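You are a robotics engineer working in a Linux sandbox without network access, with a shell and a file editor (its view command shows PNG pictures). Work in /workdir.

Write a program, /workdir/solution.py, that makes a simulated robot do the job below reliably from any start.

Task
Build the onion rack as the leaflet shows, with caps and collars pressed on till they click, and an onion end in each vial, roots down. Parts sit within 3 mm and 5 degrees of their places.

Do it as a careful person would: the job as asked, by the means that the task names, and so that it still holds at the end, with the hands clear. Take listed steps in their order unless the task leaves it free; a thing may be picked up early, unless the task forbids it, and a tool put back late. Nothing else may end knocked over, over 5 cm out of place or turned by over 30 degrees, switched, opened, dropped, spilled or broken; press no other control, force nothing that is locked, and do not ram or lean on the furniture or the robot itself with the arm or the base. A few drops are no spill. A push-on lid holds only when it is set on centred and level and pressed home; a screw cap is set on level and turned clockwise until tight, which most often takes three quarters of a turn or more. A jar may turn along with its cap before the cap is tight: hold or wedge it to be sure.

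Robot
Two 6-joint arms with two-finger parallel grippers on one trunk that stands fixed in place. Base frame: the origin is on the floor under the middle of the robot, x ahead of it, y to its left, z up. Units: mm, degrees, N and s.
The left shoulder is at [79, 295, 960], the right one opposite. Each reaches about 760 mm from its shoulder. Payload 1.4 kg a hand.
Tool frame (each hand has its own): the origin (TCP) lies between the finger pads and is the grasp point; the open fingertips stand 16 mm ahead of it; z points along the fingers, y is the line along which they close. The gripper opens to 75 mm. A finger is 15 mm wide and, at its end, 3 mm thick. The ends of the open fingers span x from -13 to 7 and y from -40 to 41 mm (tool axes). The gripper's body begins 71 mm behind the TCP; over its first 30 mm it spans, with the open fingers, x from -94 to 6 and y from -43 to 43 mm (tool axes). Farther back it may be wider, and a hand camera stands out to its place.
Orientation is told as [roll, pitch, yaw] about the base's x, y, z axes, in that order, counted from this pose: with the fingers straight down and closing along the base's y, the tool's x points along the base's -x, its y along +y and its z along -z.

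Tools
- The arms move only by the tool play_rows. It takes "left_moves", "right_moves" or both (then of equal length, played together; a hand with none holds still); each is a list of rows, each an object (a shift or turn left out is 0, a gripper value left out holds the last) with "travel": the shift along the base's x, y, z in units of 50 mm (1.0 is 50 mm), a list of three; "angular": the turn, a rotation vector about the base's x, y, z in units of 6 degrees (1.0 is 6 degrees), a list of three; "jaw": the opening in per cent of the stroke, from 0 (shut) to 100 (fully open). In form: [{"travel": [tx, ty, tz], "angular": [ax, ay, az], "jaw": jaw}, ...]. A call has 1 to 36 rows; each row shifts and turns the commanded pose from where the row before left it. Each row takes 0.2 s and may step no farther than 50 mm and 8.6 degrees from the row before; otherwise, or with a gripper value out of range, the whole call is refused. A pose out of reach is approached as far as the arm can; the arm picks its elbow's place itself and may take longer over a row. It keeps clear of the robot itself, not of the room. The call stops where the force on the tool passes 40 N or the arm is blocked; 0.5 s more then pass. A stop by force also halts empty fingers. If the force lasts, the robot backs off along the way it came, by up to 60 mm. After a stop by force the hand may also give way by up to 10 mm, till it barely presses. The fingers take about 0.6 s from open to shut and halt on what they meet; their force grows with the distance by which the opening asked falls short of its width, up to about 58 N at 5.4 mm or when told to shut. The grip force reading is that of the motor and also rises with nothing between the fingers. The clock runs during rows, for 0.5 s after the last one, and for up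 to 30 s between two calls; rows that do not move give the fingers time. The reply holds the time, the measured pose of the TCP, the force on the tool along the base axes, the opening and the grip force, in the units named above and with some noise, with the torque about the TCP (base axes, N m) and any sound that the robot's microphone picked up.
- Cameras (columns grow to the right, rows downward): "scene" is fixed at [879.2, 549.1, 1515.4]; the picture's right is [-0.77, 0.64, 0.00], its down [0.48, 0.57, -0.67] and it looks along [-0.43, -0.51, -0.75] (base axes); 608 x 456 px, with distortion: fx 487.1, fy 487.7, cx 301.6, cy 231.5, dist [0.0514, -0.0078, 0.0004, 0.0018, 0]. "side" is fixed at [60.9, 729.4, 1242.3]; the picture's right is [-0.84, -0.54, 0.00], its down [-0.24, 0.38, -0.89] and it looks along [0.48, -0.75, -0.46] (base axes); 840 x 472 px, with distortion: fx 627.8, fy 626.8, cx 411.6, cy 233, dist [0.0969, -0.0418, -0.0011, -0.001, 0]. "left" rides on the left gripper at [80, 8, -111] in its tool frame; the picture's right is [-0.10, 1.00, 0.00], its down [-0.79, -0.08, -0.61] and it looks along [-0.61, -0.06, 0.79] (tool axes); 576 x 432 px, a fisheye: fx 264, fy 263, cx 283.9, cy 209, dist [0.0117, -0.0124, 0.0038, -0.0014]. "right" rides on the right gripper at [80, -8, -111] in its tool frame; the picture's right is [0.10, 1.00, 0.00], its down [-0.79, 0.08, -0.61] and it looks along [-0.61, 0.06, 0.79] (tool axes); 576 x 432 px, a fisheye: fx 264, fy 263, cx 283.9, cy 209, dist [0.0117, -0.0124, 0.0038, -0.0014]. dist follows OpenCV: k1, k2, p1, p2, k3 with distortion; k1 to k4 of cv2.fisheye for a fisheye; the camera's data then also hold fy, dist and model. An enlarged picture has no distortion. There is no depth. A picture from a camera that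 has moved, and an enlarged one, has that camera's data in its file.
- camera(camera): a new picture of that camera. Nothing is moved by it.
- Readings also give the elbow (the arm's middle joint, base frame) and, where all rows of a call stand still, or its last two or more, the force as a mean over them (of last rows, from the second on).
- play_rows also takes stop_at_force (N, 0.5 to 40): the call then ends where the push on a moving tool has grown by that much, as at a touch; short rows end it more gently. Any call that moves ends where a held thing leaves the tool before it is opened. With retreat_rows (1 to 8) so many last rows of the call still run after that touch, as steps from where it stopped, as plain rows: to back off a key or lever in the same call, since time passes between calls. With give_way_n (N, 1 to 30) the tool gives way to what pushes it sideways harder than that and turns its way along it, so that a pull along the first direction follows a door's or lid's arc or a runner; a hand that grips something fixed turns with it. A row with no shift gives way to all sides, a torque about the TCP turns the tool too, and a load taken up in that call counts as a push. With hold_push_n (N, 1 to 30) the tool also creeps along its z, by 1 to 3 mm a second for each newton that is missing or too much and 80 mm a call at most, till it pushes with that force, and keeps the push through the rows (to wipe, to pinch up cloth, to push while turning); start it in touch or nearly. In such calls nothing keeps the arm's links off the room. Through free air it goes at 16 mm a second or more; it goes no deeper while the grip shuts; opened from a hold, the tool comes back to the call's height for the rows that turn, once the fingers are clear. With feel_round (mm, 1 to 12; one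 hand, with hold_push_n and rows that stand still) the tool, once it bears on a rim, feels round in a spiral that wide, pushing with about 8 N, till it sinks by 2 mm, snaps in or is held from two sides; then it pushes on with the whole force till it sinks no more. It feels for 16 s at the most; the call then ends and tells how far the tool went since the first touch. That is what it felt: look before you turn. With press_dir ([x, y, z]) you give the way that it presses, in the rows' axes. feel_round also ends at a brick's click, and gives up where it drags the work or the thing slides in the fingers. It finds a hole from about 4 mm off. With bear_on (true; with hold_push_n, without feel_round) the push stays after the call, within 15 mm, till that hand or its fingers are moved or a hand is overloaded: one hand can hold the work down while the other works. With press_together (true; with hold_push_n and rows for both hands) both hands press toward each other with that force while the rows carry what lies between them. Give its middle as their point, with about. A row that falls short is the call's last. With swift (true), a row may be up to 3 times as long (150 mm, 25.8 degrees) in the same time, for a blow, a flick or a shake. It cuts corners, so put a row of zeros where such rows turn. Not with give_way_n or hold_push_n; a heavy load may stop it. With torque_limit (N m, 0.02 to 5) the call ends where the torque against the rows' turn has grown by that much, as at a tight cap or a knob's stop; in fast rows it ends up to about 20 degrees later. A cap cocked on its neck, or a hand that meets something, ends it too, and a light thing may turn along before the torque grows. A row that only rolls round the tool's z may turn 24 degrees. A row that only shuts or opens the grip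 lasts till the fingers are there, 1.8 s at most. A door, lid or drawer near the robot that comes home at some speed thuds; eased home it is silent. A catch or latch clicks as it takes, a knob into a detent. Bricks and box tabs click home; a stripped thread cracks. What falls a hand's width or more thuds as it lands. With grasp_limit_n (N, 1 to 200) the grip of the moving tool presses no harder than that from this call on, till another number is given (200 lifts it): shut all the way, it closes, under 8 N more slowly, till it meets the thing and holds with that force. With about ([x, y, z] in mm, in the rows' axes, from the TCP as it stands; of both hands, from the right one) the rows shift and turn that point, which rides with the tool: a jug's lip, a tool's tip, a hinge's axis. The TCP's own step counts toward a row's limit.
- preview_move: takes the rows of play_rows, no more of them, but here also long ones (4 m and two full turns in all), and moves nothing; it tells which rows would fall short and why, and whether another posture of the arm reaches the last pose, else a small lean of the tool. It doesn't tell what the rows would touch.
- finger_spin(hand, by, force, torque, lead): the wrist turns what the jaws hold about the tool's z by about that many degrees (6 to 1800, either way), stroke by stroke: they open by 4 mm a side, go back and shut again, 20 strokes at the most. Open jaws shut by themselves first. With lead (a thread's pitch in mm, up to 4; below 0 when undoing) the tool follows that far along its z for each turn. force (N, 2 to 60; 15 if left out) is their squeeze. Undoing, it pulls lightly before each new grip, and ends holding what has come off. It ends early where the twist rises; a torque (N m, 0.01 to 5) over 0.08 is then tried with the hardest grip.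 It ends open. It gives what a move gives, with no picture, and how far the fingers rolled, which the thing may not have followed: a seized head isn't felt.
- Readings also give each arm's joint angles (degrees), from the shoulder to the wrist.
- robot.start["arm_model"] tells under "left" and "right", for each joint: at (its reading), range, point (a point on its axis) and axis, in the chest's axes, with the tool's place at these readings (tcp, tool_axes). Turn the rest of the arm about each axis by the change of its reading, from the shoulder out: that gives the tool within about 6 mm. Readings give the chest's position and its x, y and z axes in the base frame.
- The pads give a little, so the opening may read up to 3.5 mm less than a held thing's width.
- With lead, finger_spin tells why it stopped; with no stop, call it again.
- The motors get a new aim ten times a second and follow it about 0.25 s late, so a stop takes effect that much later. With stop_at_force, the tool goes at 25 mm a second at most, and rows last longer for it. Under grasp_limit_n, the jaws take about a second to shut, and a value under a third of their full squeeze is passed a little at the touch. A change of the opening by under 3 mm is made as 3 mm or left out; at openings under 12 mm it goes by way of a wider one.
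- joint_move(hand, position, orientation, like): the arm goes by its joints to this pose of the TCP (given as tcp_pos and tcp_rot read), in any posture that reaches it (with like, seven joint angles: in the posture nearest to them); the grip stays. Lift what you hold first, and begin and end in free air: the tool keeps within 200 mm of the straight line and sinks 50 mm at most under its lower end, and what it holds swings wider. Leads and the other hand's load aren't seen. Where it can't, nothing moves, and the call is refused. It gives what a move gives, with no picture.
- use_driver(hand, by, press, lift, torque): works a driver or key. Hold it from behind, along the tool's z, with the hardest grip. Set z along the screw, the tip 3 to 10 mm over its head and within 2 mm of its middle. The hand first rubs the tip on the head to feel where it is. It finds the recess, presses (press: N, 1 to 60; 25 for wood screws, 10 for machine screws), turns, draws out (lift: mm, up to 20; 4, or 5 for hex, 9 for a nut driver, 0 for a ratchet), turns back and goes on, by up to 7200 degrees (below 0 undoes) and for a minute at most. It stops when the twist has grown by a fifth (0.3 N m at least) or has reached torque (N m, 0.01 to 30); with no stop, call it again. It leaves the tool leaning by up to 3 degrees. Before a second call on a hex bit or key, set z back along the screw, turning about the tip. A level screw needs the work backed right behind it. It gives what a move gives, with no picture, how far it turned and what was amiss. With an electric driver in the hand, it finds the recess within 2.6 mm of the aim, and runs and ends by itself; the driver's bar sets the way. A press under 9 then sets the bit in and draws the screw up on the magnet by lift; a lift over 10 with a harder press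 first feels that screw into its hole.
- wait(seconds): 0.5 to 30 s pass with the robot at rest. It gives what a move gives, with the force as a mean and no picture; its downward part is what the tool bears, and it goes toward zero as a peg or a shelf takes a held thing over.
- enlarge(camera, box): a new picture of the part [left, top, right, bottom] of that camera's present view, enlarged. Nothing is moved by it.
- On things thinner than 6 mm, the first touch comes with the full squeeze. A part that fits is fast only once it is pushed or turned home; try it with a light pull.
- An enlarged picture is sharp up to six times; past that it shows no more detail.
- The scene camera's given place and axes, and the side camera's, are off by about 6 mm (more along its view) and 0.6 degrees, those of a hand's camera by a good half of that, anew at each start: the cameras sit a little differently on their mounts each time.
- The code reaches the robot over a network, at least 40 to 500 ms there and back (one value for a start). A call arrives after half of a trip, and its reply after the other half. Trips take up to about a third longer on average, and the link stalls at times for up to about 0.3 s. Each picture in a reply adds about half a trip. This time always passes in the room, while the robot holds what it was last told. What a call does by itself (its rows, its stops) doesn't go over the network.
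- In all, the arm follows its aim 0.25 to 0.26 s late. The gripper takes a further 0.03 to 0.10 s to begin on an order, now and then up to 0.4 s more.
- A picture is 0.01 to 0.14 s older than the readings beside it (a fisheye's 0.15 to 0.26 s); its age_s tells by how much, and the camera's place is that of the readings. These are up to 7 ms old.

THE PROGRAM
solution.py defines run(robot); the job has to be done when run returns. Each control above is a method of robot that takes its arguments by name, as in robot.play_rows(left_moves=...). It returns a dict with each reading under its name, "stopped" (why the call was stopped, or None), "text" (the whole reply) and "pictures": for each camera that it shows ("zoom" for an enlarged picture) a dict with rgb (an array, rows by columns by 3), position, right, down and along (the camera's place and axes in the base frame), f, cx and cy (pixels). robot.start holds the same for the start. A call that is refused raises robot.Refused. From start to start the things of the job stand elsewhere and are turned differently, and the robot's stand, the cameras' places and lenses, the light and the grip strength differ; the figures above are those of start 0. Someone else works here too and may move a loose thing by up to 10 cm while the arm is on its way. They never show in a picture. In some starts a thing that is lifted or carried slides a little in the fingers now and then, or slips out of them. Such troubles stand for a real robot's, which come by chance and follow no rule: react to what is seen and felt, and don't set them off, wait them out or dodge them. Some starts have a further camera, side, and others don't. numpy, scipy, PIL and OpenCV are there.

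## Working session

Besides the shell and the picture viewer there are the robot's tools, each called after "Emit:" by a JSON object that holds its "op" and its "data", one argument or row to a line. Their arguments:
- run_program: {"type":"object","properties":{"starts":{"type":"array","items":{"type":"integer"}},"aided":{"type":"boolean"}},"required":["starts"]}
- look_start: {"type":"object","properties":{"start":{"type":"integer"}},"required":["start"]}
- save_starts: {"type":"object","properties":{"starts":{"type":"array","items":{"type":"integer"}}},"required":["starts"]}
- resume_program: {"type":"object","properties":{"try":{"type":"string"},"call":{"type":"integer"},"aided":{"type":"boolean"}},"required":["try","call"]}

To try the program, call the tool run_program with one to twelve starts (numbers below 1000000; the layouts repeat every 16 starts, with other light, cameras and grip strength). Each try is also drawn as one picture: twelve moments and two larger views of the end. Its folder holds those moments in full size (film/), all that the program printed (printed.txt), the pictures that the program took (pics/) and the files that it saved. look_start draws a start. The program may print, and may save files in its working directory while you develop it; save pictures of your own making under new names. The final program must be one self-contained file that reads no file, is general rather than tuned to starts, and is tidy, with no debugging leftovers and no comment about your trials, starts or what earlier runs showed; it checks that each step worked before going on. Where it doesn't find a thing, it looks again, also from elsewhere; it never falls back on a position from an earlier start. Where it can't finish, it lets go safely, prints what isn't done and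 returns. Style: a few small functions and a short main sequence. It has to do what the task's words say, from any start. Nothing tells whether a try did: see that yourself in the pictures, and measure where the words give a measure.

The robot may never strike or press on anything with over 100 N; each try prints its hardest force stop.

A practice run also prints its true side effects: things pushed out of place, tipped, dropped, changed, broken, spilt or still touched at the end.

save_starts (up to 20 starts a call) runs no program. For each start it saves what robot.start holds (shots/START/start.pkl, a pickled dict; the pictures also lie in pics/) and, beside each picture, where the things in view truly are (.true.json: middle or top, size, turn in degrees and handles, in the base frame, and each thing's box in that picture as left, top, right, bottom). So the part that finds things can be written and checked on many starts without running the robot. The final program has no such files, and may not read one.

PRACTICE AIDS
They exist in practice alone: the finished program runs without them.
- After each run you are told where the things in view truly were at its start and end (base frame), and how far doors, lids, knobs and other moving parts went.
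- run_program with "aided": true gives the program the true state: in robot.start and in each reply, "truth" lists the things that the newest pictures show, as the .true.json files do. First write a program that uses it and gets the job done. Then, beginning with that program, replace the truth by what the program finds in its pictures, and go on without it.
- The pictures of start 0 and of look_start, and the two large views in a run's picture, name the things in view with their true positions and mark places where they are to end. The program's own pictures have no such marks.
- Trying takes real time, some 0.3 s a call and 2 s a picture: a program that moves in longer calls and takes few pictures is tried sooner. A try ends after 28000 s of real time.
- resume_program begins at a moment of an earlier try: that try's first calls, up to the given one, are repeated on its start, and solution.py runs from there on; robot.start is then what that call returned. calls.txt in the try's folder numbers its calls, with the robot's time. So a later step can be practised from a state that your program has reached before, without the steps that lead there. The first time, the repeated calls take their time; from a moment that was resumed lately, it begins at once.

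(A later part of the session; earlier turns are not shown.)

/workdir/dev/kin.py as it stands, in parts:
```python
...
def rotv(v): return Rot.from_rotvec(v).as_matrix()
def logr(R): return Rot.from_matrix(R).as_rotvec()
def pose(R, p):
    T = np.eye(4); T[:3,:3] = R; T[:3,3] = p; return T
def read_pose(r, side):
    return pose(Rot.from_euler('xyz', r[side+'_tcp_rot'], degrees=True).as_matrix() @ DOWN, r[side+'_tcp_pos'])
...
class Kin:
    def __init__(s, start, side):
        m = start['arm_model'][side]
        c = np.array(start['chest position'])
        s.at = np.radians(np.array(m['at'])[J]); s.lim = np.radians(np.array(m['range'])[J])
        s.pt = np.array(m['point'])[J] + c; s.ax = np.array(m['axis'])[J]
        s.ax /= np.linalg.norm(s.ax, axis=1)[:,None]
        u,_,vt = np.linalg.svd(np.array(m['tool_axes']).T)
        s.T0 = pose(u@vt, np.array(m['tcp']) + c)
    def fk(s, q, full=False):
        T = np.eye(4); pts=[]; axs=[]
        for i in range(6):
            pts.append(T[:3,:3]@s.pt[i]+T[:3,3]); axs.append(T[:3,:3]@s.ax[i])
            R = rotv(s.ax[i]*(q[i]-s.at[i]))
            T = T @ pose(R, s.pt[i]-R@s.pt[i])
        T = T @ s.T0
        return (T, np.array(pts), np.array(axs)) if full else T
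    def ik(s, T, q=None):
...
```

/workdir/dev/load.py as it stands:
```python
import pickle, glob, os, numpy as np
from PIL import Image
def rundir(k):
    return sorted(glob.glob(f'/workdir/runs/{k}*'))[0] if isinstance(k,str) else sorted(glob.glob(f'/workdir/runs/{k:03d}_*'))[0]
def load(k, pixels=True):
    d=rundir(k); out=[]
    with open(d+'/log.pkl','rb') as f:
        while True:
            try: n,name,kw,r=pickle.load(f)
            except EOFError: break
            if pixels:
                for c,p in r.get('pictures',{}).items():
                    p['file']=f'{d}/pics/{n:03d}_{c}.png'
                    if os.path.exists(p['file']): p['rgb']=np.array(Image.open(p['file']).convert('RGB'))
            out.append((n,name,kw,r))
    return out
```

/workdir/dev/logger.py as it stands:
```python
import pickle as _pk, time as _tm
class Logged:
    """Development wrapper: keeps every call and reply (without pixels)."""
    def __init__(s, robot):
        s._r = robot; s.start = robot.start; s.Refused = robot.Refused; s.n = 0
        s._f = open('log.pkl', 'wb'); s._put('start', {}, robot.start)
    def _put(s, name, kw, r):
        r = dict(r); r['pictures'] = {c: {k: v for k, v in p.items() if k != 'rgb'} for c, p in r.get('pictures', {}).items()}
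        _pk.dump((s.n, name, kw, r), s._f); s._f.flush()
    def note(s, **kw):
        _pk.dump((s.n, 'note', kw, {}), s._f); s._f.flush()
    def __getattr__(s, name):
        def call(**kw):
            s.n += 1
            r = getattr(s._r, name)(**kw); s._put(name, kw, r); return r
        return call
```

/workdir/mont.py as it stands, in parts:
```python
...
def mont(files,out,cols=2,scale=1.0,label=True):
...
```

View /workdir/pics/a.png

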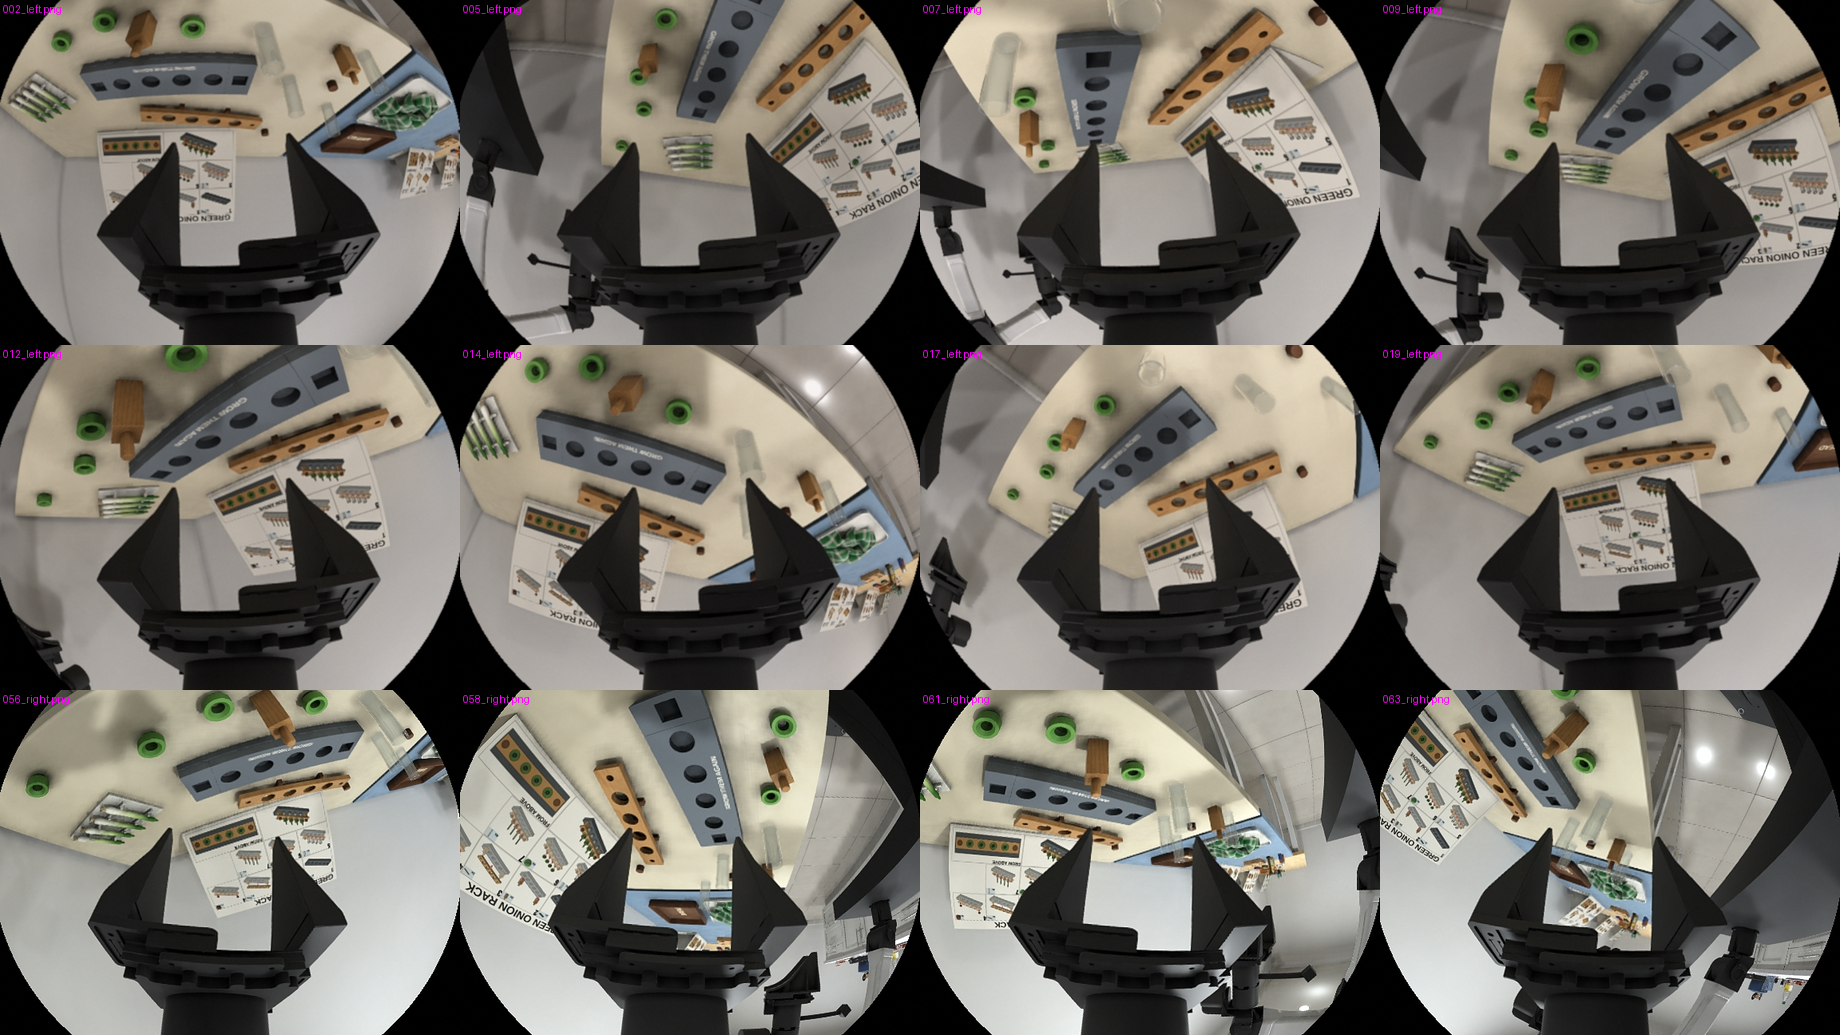

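```bash
cd /workdir; python3 - <<'E'
import re
s=open('dev/load.py').read()
s=s.replace("""                    p['file']=f'{d}/pics/{n:03d}_{c}.png'
                    if os.path.exists(p['file']): p['rgb']=np.array(Image.open(p['file']).convert('RGB'))
""","""                    if 'png' in p: p['rgb']=cv2.imdecode(p['png'],1)
                    else:
                        k=cnt.get(c,0); cnt[c]=k+1
                        p['rgb']=np.array(Image.open(sorted(glob.glob(f'{d}/pics/*_{c}.png'))[k]).convert('RGB'))
""").replace("out=[]","out=[]; cnt={}").replace("import pickle,","import cv2, pickle,")
open('dev/load.py','w').write(s)
s=open('dev/logger.py').read()
s=s.replace("import pickle as _pk","import cv2, pickle as _pk").replace("{c: {k: v for k, v in p.items() if k != 'rgb'} for","{c: {**{k: v for k, v in p.items() if k != 'rgb'}, 'png': cv2.imencode('.png', p['rgb'])[1]} for")
open('dev/logger.py','w').write(s)
E
cat > dev/cam0.py <<'E'
import numpy as np, cv2, json
from PIL import Image
from kin import *
class View:
    def __init__(s, p):
        s.rgb=p['rgb']; s.f=p['f']; s.fy=p.get('fy',p['f']); s.c=np.array([p['cx'],p['cy']]); s.model=p.get('model'); s.k=np.array(p.get('dist',[0]*5),float)
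        u,_,vt=np.linalg.svd(np.array([p['right'],p['down'],p['along']]).T)
        s.T=pose(u@vt,p['position'])
    def pix(s,X):
        if s.model=='fisheye':
            r=np.hypot(X[...,0],X[...,1])+1e-9; t=np.arctan2(r,X[...,2]); t2=t*t; k=s.k
            u=X[...,:2]*(t*(1+t2*(k[0]+t2*(k[1]+t2*(k[2]+t2*k[3]))))/r)[...,None]
        else:
            u=X[...,:2]/np.maximum(X[...,2:],1e-3)
            if s.model=='radial':
                x,y=u[...,0],u[...,1]; r2=x*x+y*y; k=s.k; g=1+r2*(k[0]+r2*(k[1]+r2*k[4]))
                u=np.stack([x*g+2*k[2]*x*y+k[3]*(r2+2*x*x), y*g+k[2]*(r2+2*y*y)+2*k[3]*x*y],-1)
        return u*[s.f,s.fy]+s.c
    def project(s,P,T=None):
        T=s.T if T is None else T
        return s.pix((P-T[:3,3])@T[:3,:3])
def loadpic(f):
    p=json.load(open(f.replace('.png','.json'))); p['rgb']=np.array(Image.open(f).convert('RGB')); return View(p)
def rectify(v,O,xr,yr,res=0.25,T=None):
    xs=np.arange(xr[0],xr[1],res); ys=np.arange(yr[0],yr[1],res)
    X,Y=np.meshgrid(xs,ys); P=np.stack([X,Y,0*X],-1)@O[:3,:3].T+O[:3,3]
    u=v.project(P,T).astype(np.float32)
    return cv2.remap(v.rgb,u[...,0],u[...,1],cv2.INTER_CUBIC)
def yawpose(p,yaw): return pose(rotv([0,0,np.radians(yaw)]),p)
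def grid(im,xr,yr,res,step=10):
    im=im.copy()
    for x in np.arange(np.ceil(xr[0]/step)*step,xr[1],step):
        i=int(round((x-xr[0])/res)); im[::4,i]=(255,255,0); cv2.putText(im,f'{x:.0f}',(i+1,10),0,0.35,(255,0,0))
    for y in np.arange(np.ceil(yr[0]/step)*step,yr[1],step):
        i=int(round((y-yr[0])/res)); im[i,::4]=(255,255,0); cv2.putText(im,f'{y:.0f}',(1,i-1),0,0.35,(255,0,0))
    return im
E
cd dev; python3 - <<'E'
from cam0 import *
d='../runs/002_start0/pics/'
a=grid(rectify(loadpic(d+'013_zoom.png'),yawpose([530,-42,768],-85),(-180,180),(-70,70),0.2),(-180,180),(-70,70),0.2)
b=grid(rectify(loadpic(d+'012_zoom.png'),yawpose([686,40,764],-96),(-180,180),(-55,55),0.2),(-180,180),(-55,55),0.2)
Image.fromarray(np.vstack([a,b])).save('../pics/a.png')
E
```

```text
(no output)
```

View /workdir/pics/a.png

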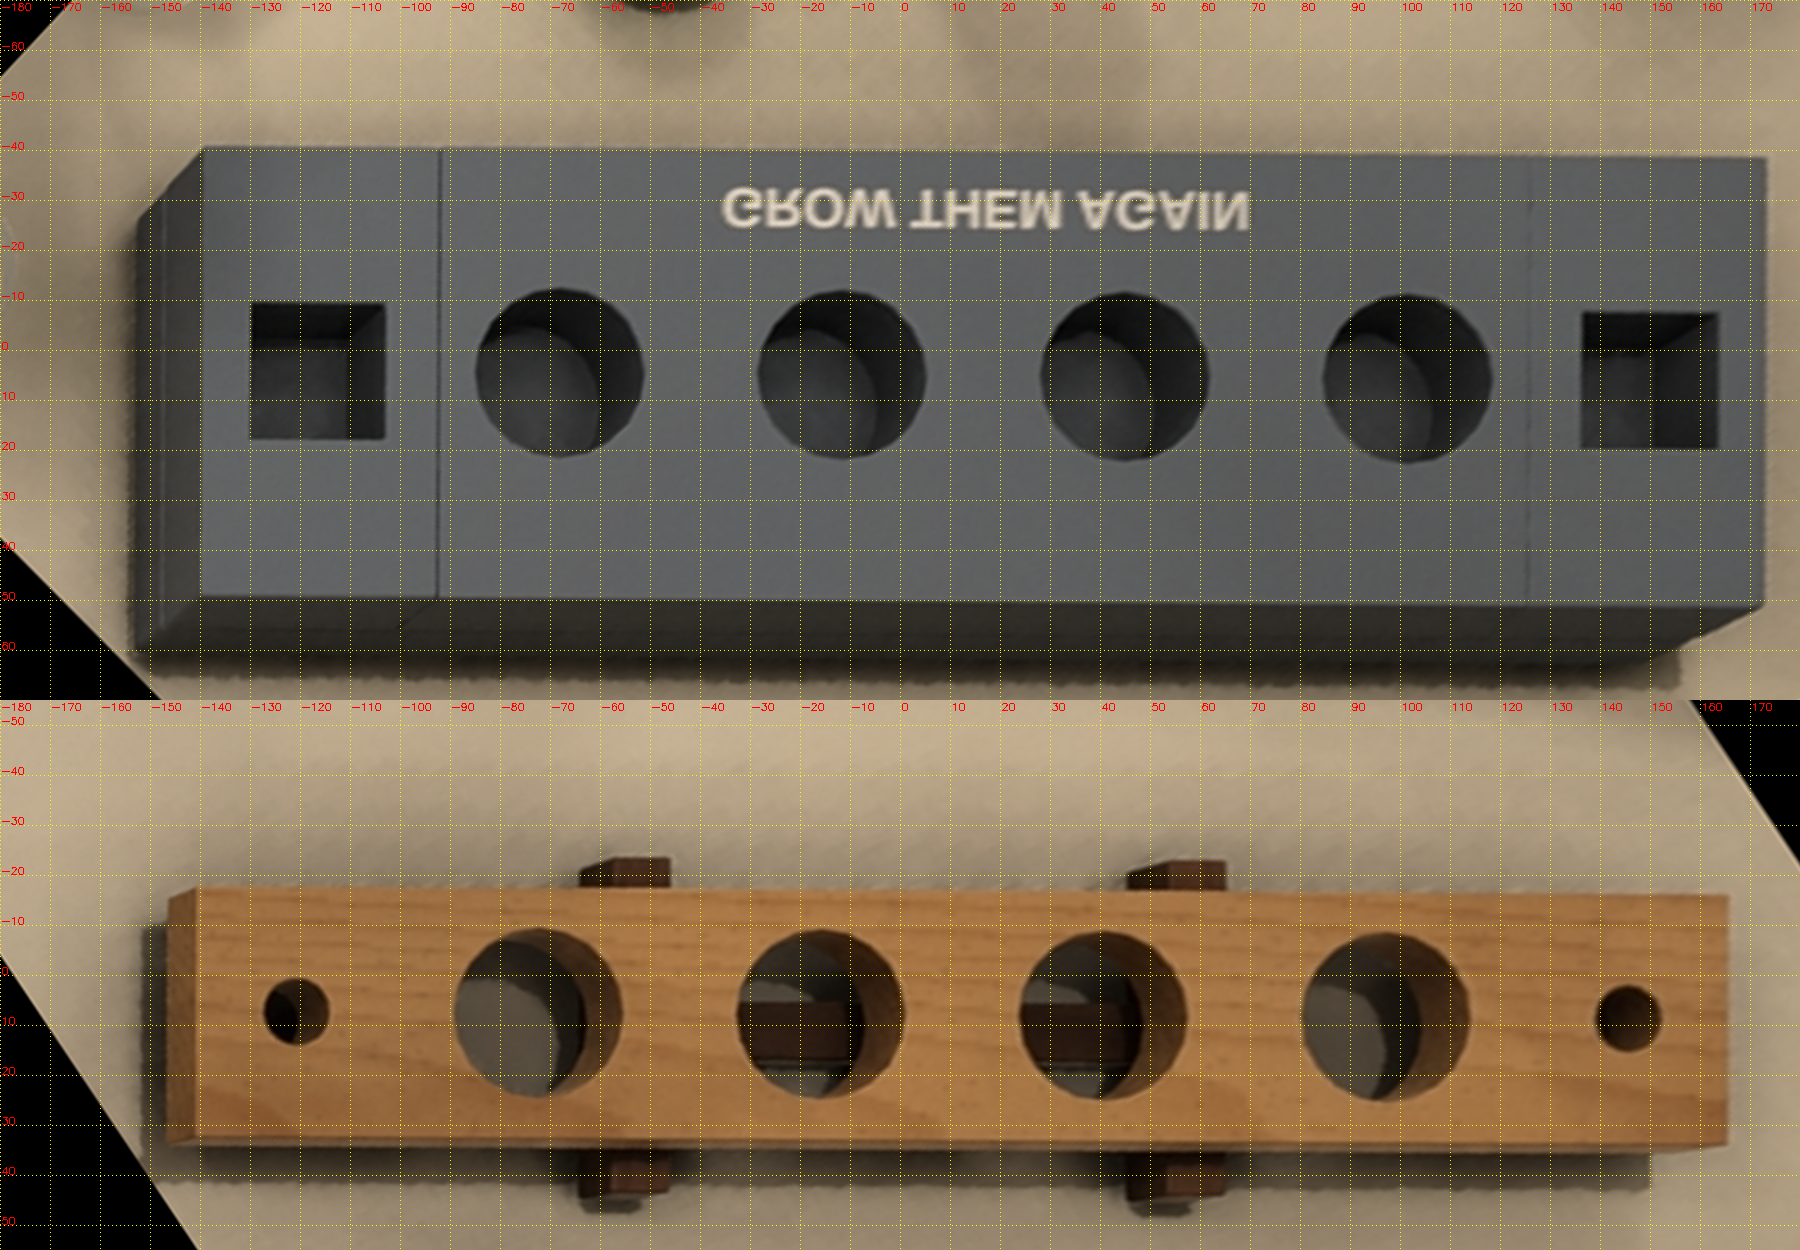

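```bash
cd /workdir/dev; cat > fit0.py <<'E'
from cam0 import *
from scipy import ndimage as ndi
def ring(r,z,cx=0,n=24):
    a=(np.arange(n)+.5)*2*np.pi/n
    return np.c_[cx+r*np.cos(a),r*np.sin(a),0*a+z], np.c_[np.cos(a),np.sin(a),0*a]
def rect(a,b,z,cx=0,step=6):
    P=[];N=[]
    for sx,sy,l,h in((1,0,b,a),(-1,0,b,a),(0,1,a,b),(0,-1,a,b)):
        n=max(4,int(2*l/step)); t=((np.arange(n)+.5)/n*2-1)*l
        P.append(np.c_[cx+sx*h+t*abs(sy),sy*h+t*abs(sx),0*t+z]); N.append(np.tile([sx,sy,0],(n,1)))
    return np.vstack(P),np.vstack(N).astype(float)
def join(*e): return np.vstack([x[0] for x in e]),np.vstack([x[1] for x in e])
BASE=join(rect(155,45,0),*[rect(13.5,13.5,0,c) for c in(-132,132)],*[ring(16.7,0,c) for c in(-84,-28,28,84)])
RAIL=join(rect(152,25,0),*[ring(6.6,0,c,10) for c in(-132,132)],*[ring(16.7,0,c) for c in(-84,-28,28,84)])
def apply(T,P): return P@T[:3,:3].T+T[:3,3]
def feat(v):
    if not hasattr(v,'F'): v.F=cv2.GaussianBlur(np.log(v.rgb.astype(np.float32)+12),(0,0),0.7)
    return v.F
def samp(F,u):
    u=u.astype(np.float32)
    return cv2.remap(F,u[...,0],u[...,1],cv2.INTER_LINEAR,borderMode=cv2.BORDER_REPLICATE)
def normals(fun,x,P,N):
    Tn=np.cross(N,[0,0,1.]); u=fun(x,P); t=fun(x,P+Tn*.2)-u
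    n=np.c_[-t[:,1],t[:,0]]; n/=np.linalg.norm(n,axis=1)[:,None]+1e-9
    return u,n
def search(v,u,n,R):
    s=np.arange(-R-1,R+1.01,0.5)
    prof=samp(np.exp(feat(v)/2),u[:,None]+s[None,:,None]*n[:,None])
    g=np.linalg.norm(prof[:,2:]-prof[:,:-2],axis=-1); s=s[1:-1]
    peak=np.zeros_like(g,bool); peak[:,1:-1]=(g[:,1:-1]>=g[:,2:])&(g[:,1:-1]>g[:,:-2])
    sc=np.minimum(g,0.6)*peak*np.exp(-.5*(s/(.6*R))**2)
    k=np.clip(sc.argmax(1),1,len(s)-2); i=np.arange(len(u))
    a,b,c=g[i,k-1],g[i,k],g[i,k+1]
    d=s[k]+0.5*np.clip(.5*(a-c)/(a-2*b+c-1e-9),-1,1)
    return d,np.clip(b/0.5,0,1)*peak[i,k]
def refine(v,fun,P,N,x,sig,ranges,mask=None):
    x=np.array(x,float); x0=x.copy(); h,w=v.rgb.shape[:2]
    for R in ranges:
        u,n=normals(fun,x,P,N); d,wt=search(v,u,n,R)
        ok=(u[:,0]>3)&(u[:,0]<w-4)&(u[:,1]>3)&(u[:,1]<h-4)
        if mask is not None: ok&=samp(mask,u[None])[0]<0.1
        wt=wt*ok
        Jm=np.stack([((fun(x+1e-3*sig*e,P)-u)*n).sum(1)/1e-3 for e in np.eye(len(x))],1)
        z=np.zeros(len(x))
        for it in range(8):
            r=d-Jm@z; W=wt/(1+(r/max(.35,R*.12))**2)**2/0.5**2
            H=Jm.T@(W[:,None]*Jm)+np.eye(len(x))
            z=np.linalg.solve(H,Jm.T@(W*d)-(x-x0)/sig)
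        x=x+z*sig
    r=d-Jm@z
    return x,dict(r=r,w=wt,u=u,n=n,ok=ok,good=(np.abs(r)<.7)&(wt>.3),sd=np.sqrt(np.diag(np.linalg.inv(H)))*sig)
def coarse(v,fun,P,N,xs,R,mask):
    F=cv2.GaussianBlur(feat(v),(0,0),1.2); gx=cv2.Sobel(F,-1,1,0)/8; gy=cv2.Sobel(F,-1,0,1)/8
    h,w=F.shape[:2]; best=(-1,)
    sh=np.stack(np.meshgrid(np.arange(-R,R+1,2),np.arange(-R,R+1,2)),-1).reshape(-1,2)
    for x in xs:
        u,n=normals(fun,x,P,N); U=u[None]+sh[:,None]
        G=samp(gx,U)*n[:,0,None]+samp(gy,U)*n[:,1,None]; Gt=samp(gy,U)*n[:,0,None]-samp(gx,U)*n[:,1,None]
        ok=(U[...,0]>3)&(U[...,0]<w-4)&(U[...,1]>3)&(U[...,1]<h-4)&(samp(mask,U)<.1)
        sc=(np.clip(np.linalg.norm(G,axis=-1)-np.linalg.norm(Gt,axis=-1),-.12,.12)*ok).sum(1)
        if sc.max()>best[0]: best=(sc.max(),x,sh[sc.argmax()])
    return best
E
cat > cal1.py <<'E'
import sys,pickle
from fit0 import *; from load import *
key=sys.argv[1]
L=load(key); st=L[0][3]
tb=[t for t in st['truth'] if t['name']=='slate base'][0]; tr=[t for t in st['truth'] if t['name']=='vial rail'][0]
Tb=yawpose(np.array(tb['centre'])+[0,0,14],tb['yaw']); Tr=yawpose(np.array(tr['centre'])+[0,0,6],tr['yaw'])
P=np.vstack([apply(Tb,BASE[0]),apply(Tr,RAIL[0])]); N=np.vstack([BASE[1]@Tb[:3,:3].T,RAIL[1]@Tr[:3,:3].T])
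res=[]; ims=[]
for side in('left','right'):
    items=[(L[i-2][3],L[i-1][2]['cmd'],View(r['pictures'][side])) for i,(n,name,kw,r) in enumerate(L) if name=='camera' and kw['camera']==side]
    med=np.percentile([v.rgb.max(2) for _,_,v in items],75,axis=0)
    mask=cv2.dilate((med<60).astype(np.float32),np.ones((7,7)))
    for r,cmd,v in items:
        def cam(x): return v.T@pose(rotv(np.radians(x[:3])),x[3:])
        fun=lambda x,P: v.project(P,cam(x))
        x=np.zeros(6)
        for R,dz in((40,(-6,-4,-2,0,2,4,6)),(6,(-1,0,1))):
            sc,x,sh=coarse(v,fun,P,N,[x+np.array([0,0,a,0,0,b]) for a in dz for b in(-12,0,12)],R,mask)
            u,n=normals(fun,x,P,N); 
            Jm=np.stack([(fun(x+1e-3*e,P)-u).ravel()/1e-3 for e in np.eye(6)[:3]],1)
            x[:3]+=np.linalg.lstsq(Jm,np.tile(sh,len(P)),rcond=None)[0]
        x,info=refine(v,fun,P,N,x,np.array([3,3,3,15,15,15.]),[8,8,6,5,4,3,3,2,2],mask)
        T=cam(x); rd=read_pose(r,side); true=T@np.linalg.inv(v.T)@rd
        q=np.array(r[side+'_joint angles'])[J]
        print(side,q,'good %.2f'%(info['good'].sum()/info['ok'].sum()),'dp',np.round(true[:3,3]-rd[:3,3],1),'drot(tool)',np.round(np.degrees(logr(rd[:3,:3].T@true[:3,:3])),2))
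        res.append(dict(side=side,q=q,rd=rd,true=true,cmd=cmd,camT=T,cam0=v.T,good=info['good'].sum()/info['ok'].sum(),r=r))
        im=cv2.resize(v.rgb,None,fx=2,fy=2)
        for u,g in zip(fun(x,P),info['good']): cv2.circle(im,tuple(np.int32(u*2+1)),1,(0,255,0) if g else (255,0,0),-1)
        ims.append(im[:500])
pickle.dump((st,res),open(f'cal_{key}.pkl','wb'))
sys.path.append('..'); from mont import mont
mont(ims[::8],'../pics/a.png',2,0.75)
E
python3 cal1.py 004_start0
```

```text
left [ 52.7  19.1  86.   59.9 123.6  61.2] good 0.86 dp [ 5.7  2.2 -0. ] drot(tool) [ 0.07 -0.7  -2.92]
left [ 33.8  44.   36.6  79.3  75.9 -32. ] good 0.99 dp [-7.2 -5.3 -4.9] drot(tool) [-0.66  0.47 -3.04]
left [ 11.2  30.4  89.9  27.9  59.  -53.5] good 0.90 dp [-5.6 -7.3 -1.2] drot(tool) [-0.05  0.91 -3.61]
left [ 32.   32.1  86.   34.4  73.4 -20.9] good 0.92 dp [-1.7 -5.4 -2.1] drot(tool) [-0.61  0.68 -3.4 ]
left [ 44.4  27.6 102.1   9.1 106.9   2.4] good 0.88 dp [ 2.7 -4.2 -1.4] drot(tool) [-0.43  0.44 -2.85]
left [ 42.4  32.9  73.2  65.2 104.2  72. ] good 0.93 dp [ 6.1  1.6 -1.9] drot(tool) [ 0.01 -0.76 -2.91]
left [ 27.3  39.6  48.9  77.7  82.8 -10. ] good 0.96 dp [-1.9 -5.9 -4.7] drot(tool) [-0.68 -0.02 -3.12]
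left [ 43.9  13.5  94.4  41.  105.4  22. ] good 0.92 dp [ 3.8 -2.9 -1.9] drot(tool) [-0.47 -0.21 -3.09]
left [ 27.9  22.1 106.2  12.   82.4  22.7] good 0.90 dp [ 4.1 -4.8  0.4] drot(tool) [-0.55  0.05 -3.07]
left [ 28.2   1.6 113.4  30.9  99.2  37. ] good 0.90 dp [ 6.4 -0.2  0.8] drot(tool) [-0.29 -0.27 -3.23]
left [ 31.2  36.7  68.   50.   83.1 -19.4] good 0.96 dp [-1.6 -4.1 -3.4] drot(tool) [-0.68  0.39 -3.4 ]
left [ 27.7  40.4  49.1  64.3  80.7 -40.4] good 0.93 dp [-7.1 -6.5 -6.2] drot(tool) [-0.58  0.32 -3.14]
left [36.1 43.6 57.8 60.3 97.8 30.5] good 0.94 dp [ 5.  -2.3 -2.7] drot(tool) [-0.59 -0.26 -3.32]
left [ 43.3  24.7 105.2   2.5 105.6  48.2] good 0.89 dp [ 6.  -0.8  1.1] drot(tool) [-0.53 -0.15 -2.93]
left [ 50.8   9.  133.4 -14.5  93.   18.9] good 0.82 dp [ 4.  -2.9 -0.1] drot(tool) [-0.67  0.22 -3.04]
left [ 57.   31.3  76.   46.3 116.7  21.3] good 0.88 dp [ 2.5 -2.8 -2.7] drot(tool) [-0.56 -0.19 -2.96]
left [ 55.3  41.   72.7  40.3 132.   25.4] good 0.87 dp [ 2.2 -4.7 -1.7] drot(tool) [-0.26 -0.44 -2.74]
left [ 38.6  21.1  87.4  43.8 111.   38.5] good 0.95 dp [ 4.5 -3.2 -0. ] drot(tool) [-0.35 -0.34 -2.91]
left [ 58.5  34.3  70.7  58.2 123.9  68.7] good 0.84 dp [ 6.2  0.5 -0. ] drot(tool) [-0.17 -0.77 -2.98]
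left [ 12.3  20.8 114.2  -2.5  66.1 -53.3] good 0.90 dp [-4.1 -8.1 -2.4] drot(tool) [ 0.11  0.78 -3.57]
left [ 33.   21.5  84.6  46.3  79.7 -21. ] good 0.95 dp [-2.3 -4.8 -2.9] drot(tool) [-0.59  0.42 -3.33]
left [42.7 38.4 46.  73.  85.3 17.2] good 0.95 dp [ 1.3 -2.9 -2.9] drot(tool) [-0.66 -0.07 -3.24]
right [ 19.4  -8.7 138.5   6.5  92.9  33.3] good 0.92 dp [-4.   3.   4.4] drot(tool) [ 0.28 -1.15  0.56]
right [ 19.2  39.2  59.2  65.   75.5 -50.5] good 0.97 dp [-4.4 -3.   4.4] drot(tool) [0.79 0.53 0.54]
right [ 31.3  -4.7 132.6  14.2  75.7  -3.1] good 0.94 dp [-5.  -0.4  3.2] drot(tool) [ 0.98 -0.5   0.38]
right [ 47.7  -7.4 132.8  18.1  91.3 -29.9] good 0.94 dp [-6.4 -0.8  3.6] drot(tool) [1.01 0.3  0.64]
right [ 15.9   5.9 115.   24.9  81.8  12.1] good 0.93 dp [-5.4  2.8  4.3] drot(tool) [ 0.67 -0.91  0.22]
right [25.3 16.5 88.9 43.6 90.7  7.8] good 0.97 dp [-5.6  1.9  4.1] drot(tool) [ 0.8  -0.68  0.64]
right [23.2 50.2 49.4 75.  92.9 46.4] good 0.99 dp [-2.7  5.1  2.8] drot(tool) [ 0.32 -1.45  0.45]
right [ 10.1   3.  114.1  15.7  73.6 -44.1] good 0.97 dp [-6.  -0.8  3.5] drot(tool) [0.5  0.32 0.38]
right [ 14.5  -3.5 138.7  -1.7  63.1 -30.7] good 0.94 dp [-4.7 -2.7  2.5] drot(tool) [0.95 0.08 0.36]
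right [ 57.6  22.6  92.6  50.  132.   34.7] good 0.93 dp [-4.6  4.6  0.6] drot(tool) [ 0.56 -0.96  0.84]
right [ 34.4  27.4  91.9  29.3 113.4  65. ] good 0.98 dp [-3.5  5.7  2.5] drot(tool) [-0.26 -1.34  0.39]
right [ 26.6  -1.4 118.4  32.6  68.  -42.6] good 0.97 dp [-6.2 -1.7  4. ] drot(tool) [0.85 0.53 0.31]
right [  7.7  48.5  41.2  80.4  68.3 -48.9] good 0.97 dp [-5.2 -1.4  4.7] drot(tool) [0.68 0.39 0.25]
right [  1.4  24.6  80.6  59.5  53.3 -82.6] good 0.96 dp [-4.  -4.2  4.1] drot(tool) [-0.03  0.85  0.24]
right [35.5 28.5 80.4 50.1 85.9 -1.8] good 0.98 dp [-4.9  0.9  3.2] drot(tool) [ 0.97 -0.46  0.5 ]
right [ 18.2  27.1  74.1  48.   87.7 -30.8] good 0.99 dp [-6.3  0.5  3.6] drot(tool) [0.69 0.2  0.46]
right [ 18.5  36.8  62.3  51.6  84.2 -39.2] good 0.99 dp [-4.7 -2.4  4.2] drot(tool) [0.83 0.3  0.61]
right [  5.9   2.5 120.1  10.6  72.6 -33.7] good 0.94 dp [-6.  -0.7  3.4] drot(tool) [0.65 0.13 0.35]
right [ 21.6  37.4  78.7  35.9  78.7 -37.2] good 0.97 dp [-4.7 -2.2  3. ] drot(tool) [0.76 0.19 0.53]
right [44.3 30.2 82.4 41.7 96.1  2.6] good 0.97 dp [-5.7  2.   1.5] drot(tool) [ 0.9  -0.37  0.41]
right [ 40.6  46.8  60.3  53.9 101.6  43.2] good 0.94 dp [-4.8  4.7  1.7] drot(tool) [ 0.16 -1.06  0.31]
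right [19.5 38.4 73.9 49.4 96.  19.6] good 0.97 dp [-3.6  3.3  2.7] drot(tool) [ 0.63 -0.87  0.64]
```

View /workdir/pics/a.png

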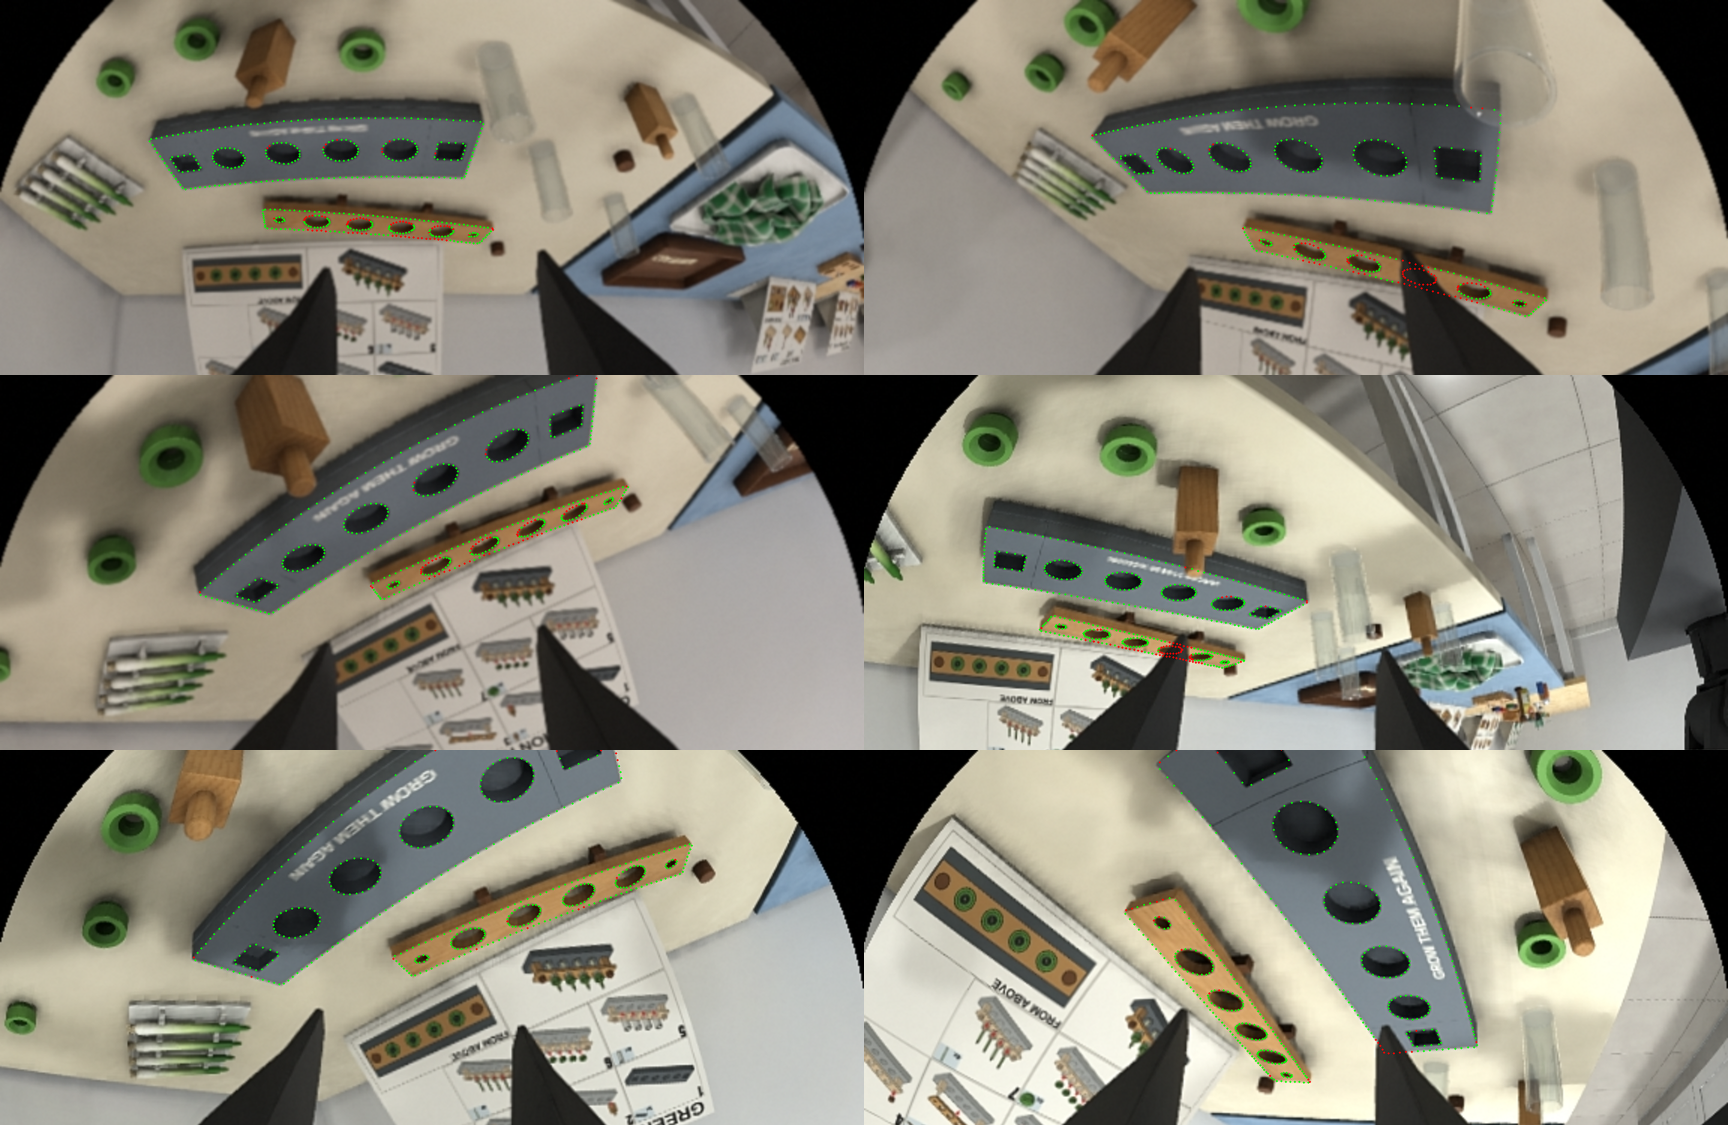

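```bash
cd /workdir/dev; python3 cal1.py 004_start4 | cut -c1-140 | awk 'NR%4==0'; cat > cal2.py <<'E'
import sys,pickle
from fit0 import *
from scipy.optimize import least_squares
np.set_printoptions(precision=2,suppress=True,linewidth=160)
for key in sys.argv[1:]:
  st,res=pickle.load(open(f'cal_{key}.pkl','rb'))
  for side in('left','right'):
    K=Kin(st,side); D=[d for d in res if d['side']==side and d['good']>.75]
    prev=K.at
    for d in D:
        d['qr'],_=K.ik(d['rd'],np.radians(d['q'])); d['dir']=np.sign(d['qr']-prev); prev=d['qr']
        T,pts,axs=K.fk(d['qr'],True)
        coms=[(pts[1]+pts[2])/2,(pts[2]+pts[3])/2,(pts[3]+T[:3,3])/2]; ms=[1.5,1.0,1.2]
        d['tau']=np.array([sum(np.cross(c-pts[j],[0,0,-9.81*m])@axs[j] for k,(c,m) in enumerate(zip(coms,ms)) if k+1>=min(j,3))/1000 for j in range(6)])
    for terms in (['off'],['off','mount'],['off','mount','base'],['off','mount','sag'],['off','mount','sag','back'],['off','mount','sag','back','base'],['off','mount','sag','back','base','gain']):
        def f(x):
            p={k:x[6*i:6*i+6] for i,k in enumerate(terms)}; z=np.zeros(6); out=[]
            for d in D:
                q=d['qr']+np.radians(p['off']+p.get('sag',z)*d['tau']*.1+p.get('back',z)*d['dir']+p.get('gain',z)*(d['qr']-K.at))
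                m=p.get('mount',z); b=p.get('base',z)
                c=np.array([500,0,750.]); Rb=rotv(np.radians(b[:3]*[0,0,1]))
                T=pose(Rb,c-Rb@c+b[3:])@K.fk(q)@pose(rotv(np.radians(m[:3])),m[3:])
                out.append(np.r_[T[:3,3]-d['true'][:3,3],np.degrees(logr(T[:3,:3]@d['true'][:3,:3].T))*4])
            return np.r_[np.ravel(out),x*.1]
        s=least_squares(f,np.zeros(6*len(terms)),loss='soft_l1'); r=s.fun[:6*len(D)].reshape(-1,6)
        print(key,side,len(D),terms,'rms',np.sqrt((r**2).mean(0))/[1,1,1,4,4,4])
        if len(terms) in(2,5): print('     ',*[f'{k}{s.x[6*i:6*i+6]}' for i,k in enumerate(terms)])
E
python3 cal2.py 004_start0 004_start4
```

```text
left [ 63.1  27.1 101.   17.  118.6  18.2] good 0.78 dp [ 11.4  15.4 -13.9] drot(tool) [-1.2   3.21  6.82]
left [ 44.   27.4  72.   53.7  87.8 -25.6] good 0.85 dp [  5.2   9.  -10. ] drot(tool) [2.08 3.19 4.2 ]
left [ 52.   45.8  51.   65.2  87.5 -11.6] good 0.87 dp [ 6.7 11.8 -7.2] drot(tool) [0.97 3.78 4.09]
left [ 28.4  11.4 116.2  15.7  74.8 -33.6] good 0.80 dp [  3.3   5.9 -11.6] drot(tool) [2.31 2.63 3.16]
left [ 46.   12.8  98.2  48.3  78.9 -41.5] good 0.81 dp [ 6.4  9.8 -7.4] drot(tool) [2.76 2.5  3.32]
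right [ 23.6  29.1  77.6  74.2  90.2 -19.7] good 0.94 dp [-0.5 -1.8  2.2] drot(tool) [ 1.61  1.16 -0.62]
right [ 22.   22.3  96.2  42.4  91.6 -25.2] good 0.92 dp [-2.1 -3.   1.5] drot(tool) [ 1.18  1.36 -0.79]
right [ 12.7   9.2 113.6  37.3  93.3  12.9] good 0.96 dp [-2.6 -0.1  0.7] drot(tool) [ 1.12  0.32 -0.83]
right [ 2.350e+01 -1.000e-01  1.356e+02  2.900e+00  8.470e+01  6.300e+00] good 0.93 dp [-3.  -1.6 -0.7] drot(tool) [ 1.12  0.94 -1.02]
right [ 19.7  38.7  59.5  85.7  90.1 -36.6] good 0.95 dp [-0.5  0.4  2.4] drot(tool) [ 1.31  1.51 -0.87]
right [  9.5   4.5 100.   59.4  81.1 -39.5] good 0.96 dp [-2.9 -1.8  1.4] drot(tool) [ 0.9   1.51 -0.86]
004_start0 left 22 ['off'] rms [3.54 3.58 1.32 0.14 0.21 0.21]
004_start0 left 22 ['off', 'mount'] rms [1.45 1.11 1.33 0.15 0.21 0.18]
      off[ 0.2  -0.55  0.63  0.25  0.87  2.73] mount[ 0.24 -0.06 -0.6  -4.55 -2.76  5.77]
004_start0 left 22 ['off', 'mount', 'base'] rms [0.88 1.21 1.1  0.15 0.18 0.18]
004_start0 left 22 ['off', 'mount', 'sag'] rms [1.37 1.05 0.9  0.11 0.2  0.15]
004_start0 left 22 ['off', 'mount', 'sag', 'back'] rms [0.96 0.58 0.83 0.12 0.22 0.14]
004_start0 left 22 ['off', 'mount', 'sag', 'back', 'base'] rms [0.45 0.53 0.81 0.1  0.15 0.14]
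      off[ 0.17 -0.84 -0.31  0.86  0.8   2.96] mount[ 0.04  0.02 -0.5  -5.94 -3.25  4.14] sag[ 0.    0.61 -0.99  8.18  1.92 -7.47] back[-0.16 -0.02 -0.1  -0.06 -0.07 -0.11] base[-0.   -0.   -0.18 -2.14  1.45 -6.69]
004_start0 left 22 ['off', 'mount', 'sag', 'back', 'base', 'gain'] rms [0.42 0.6  0.72 0.09 0.13 0.11]
004_start0 right 22 ['off'] rms [0.96 3.33 2.31 0.16 0.21 0.14]
004_start0 right 22 ['off', 'mount'] rms [0.85 0.97 1.76 0.11 0.16 0.15]
      off[ 0.47 -0.1  -0.02 -0.18  1.15  1.37] mount[-0.09 -0.16 -0.5   2.84  2.49 -4.91]
004_start0 right 22 ['off', 'mount', 'base'] rms [0.77 0.68 1.37 0.1  0.1  0.15]
004_start0 right 22 ['off', 'mount', 'sag'] rms [0.78 0.99 1.39 0.16 0.14 0.15]
004_start0 right 22 ['off', 'mount', 'sag', 'back'] rms [0.73 1.   1.4  0.15 0.13 0.11]
004_start0 right 22 ['off', 'mount', 'sag', 'back', 'base'] rms [0.71 0.46 1.35 0.11 0.09 0.1 ]
      off[ 0.49  0.21  0.49 -0.53  1.12  1.  ] mount[-0.27 -0.14 -0.46  2.76  1.94 -3.2 ] sag[ 0.    0.19 -1.8   2.77 -0.02  1.25] back[-0.09 -0.02  0.    0.02 -0.03 -0.07] base[-0.   -0.   -0.43 -2.24 -1.36  2.39]
004_start0 right 22 ['off', 'mount', 'sag', 'back', 'base', 'gain'] rms [0.56 0.57 1.21 0.11 0.09 0.1 ]
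004_start4 left 21 ['off'] rms [1.77 2.59 2.5  0.25 0.35 0.19]
004_start4 left 21 ['off', 'mount'] rms [1.41 2.67 2.47 0.19 0.19 0.18]
      off[-1.05  2.03 -1.98  4.19 -0.11 -3.47] mount[ 0.22 -0.52  1.81 -3.5   1.99  2.73]
004_start4 left 21 ['off', 'mount', 'base'] rms [0.8  0.91 0.99 0.12 0.17 0.16]
004_start4 left 21 ['off', 'mount', 'sag'] rms [1.13 2.35 1.28 0.33 0.24 0.18]
004_start4 left 21 ['off', 'mount', 'sag', 'back'] rms [1.   1.95 1.19 0.31 0.24 0.18]
004_start4 left 21 ['off', 'mount', 'sag', 'back', 'base'] rms [0.7  0.6  0.95 0.12 0.15 0.13]
      off[-0.54  0.04  1.44  3.77 -0.13 -2.48] mount[-0.09 -0.69  2.2   1.4   0.35  0.13] sag[-0.    0.34 -2.55  1.57 -0.55 -0.18] back[-0.13 -0.03 -0.03 -0.03 -0.08 -0.08] base[-0.    0.   -0.19 13.85 -6.54 -0.85]
004_start4 left 21 ['off', 'mount', 'sag', 'back', 'base', 'gain'] rms [0.7  0.58 0.94 0.11 0.14 0.13]
004_start4 right 22 ['off'] rms [1.17 1.26 0.48 0.24 0.35 0.19]
004_start4 right 22 ['off', 'mount'] rms [0.8  1.   0.49 0.21 0.11 0.19]
      off[0.37 0.02 0.13 0.28 1.32 0.04] mount[ 0.33  0.43 -0.5   0.1   0.71 -2.  ]
004_start4 right 22 ['off', 'mount', 'base'] rms [0.71 0.96 0.54 0.2  0.11 0.19]
004_start4 right 22 ['off', 'mount', 'sag'] rms [0.71 1.01 0.48 0.2  0.1  0.18]
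004_start4 right 22 ['off', 'mount', 'sag', 'back'] rms [0.49 0.53 0.43 0.19 0.11 0.11]
004_start4 right 22 ['off', 'mount', 'sag', 'back', 'base'] rms [0.32 0.45 0.44 0.18 0.1  0.11]
      off[ 0.35 -0.34  0.81  0.59  1.32  0.29] mount[ 0.39  0.43 -0.53  0.96  1.07 -3.99] sag[-0.    0.23 -1.95  2.67 -3.88 -1.46] back[-0.17  0.   -0.04 -0.06 -0.02 -0.08] base[ 0.    0.    0.24  1.26  0.88 -3.37]
004_start4 right 22 ['off', 'mount', 'sag', 'back', 'base', 'gain'] rms [0.32 0.46 0.42 0.18 0.09 0.11]
```

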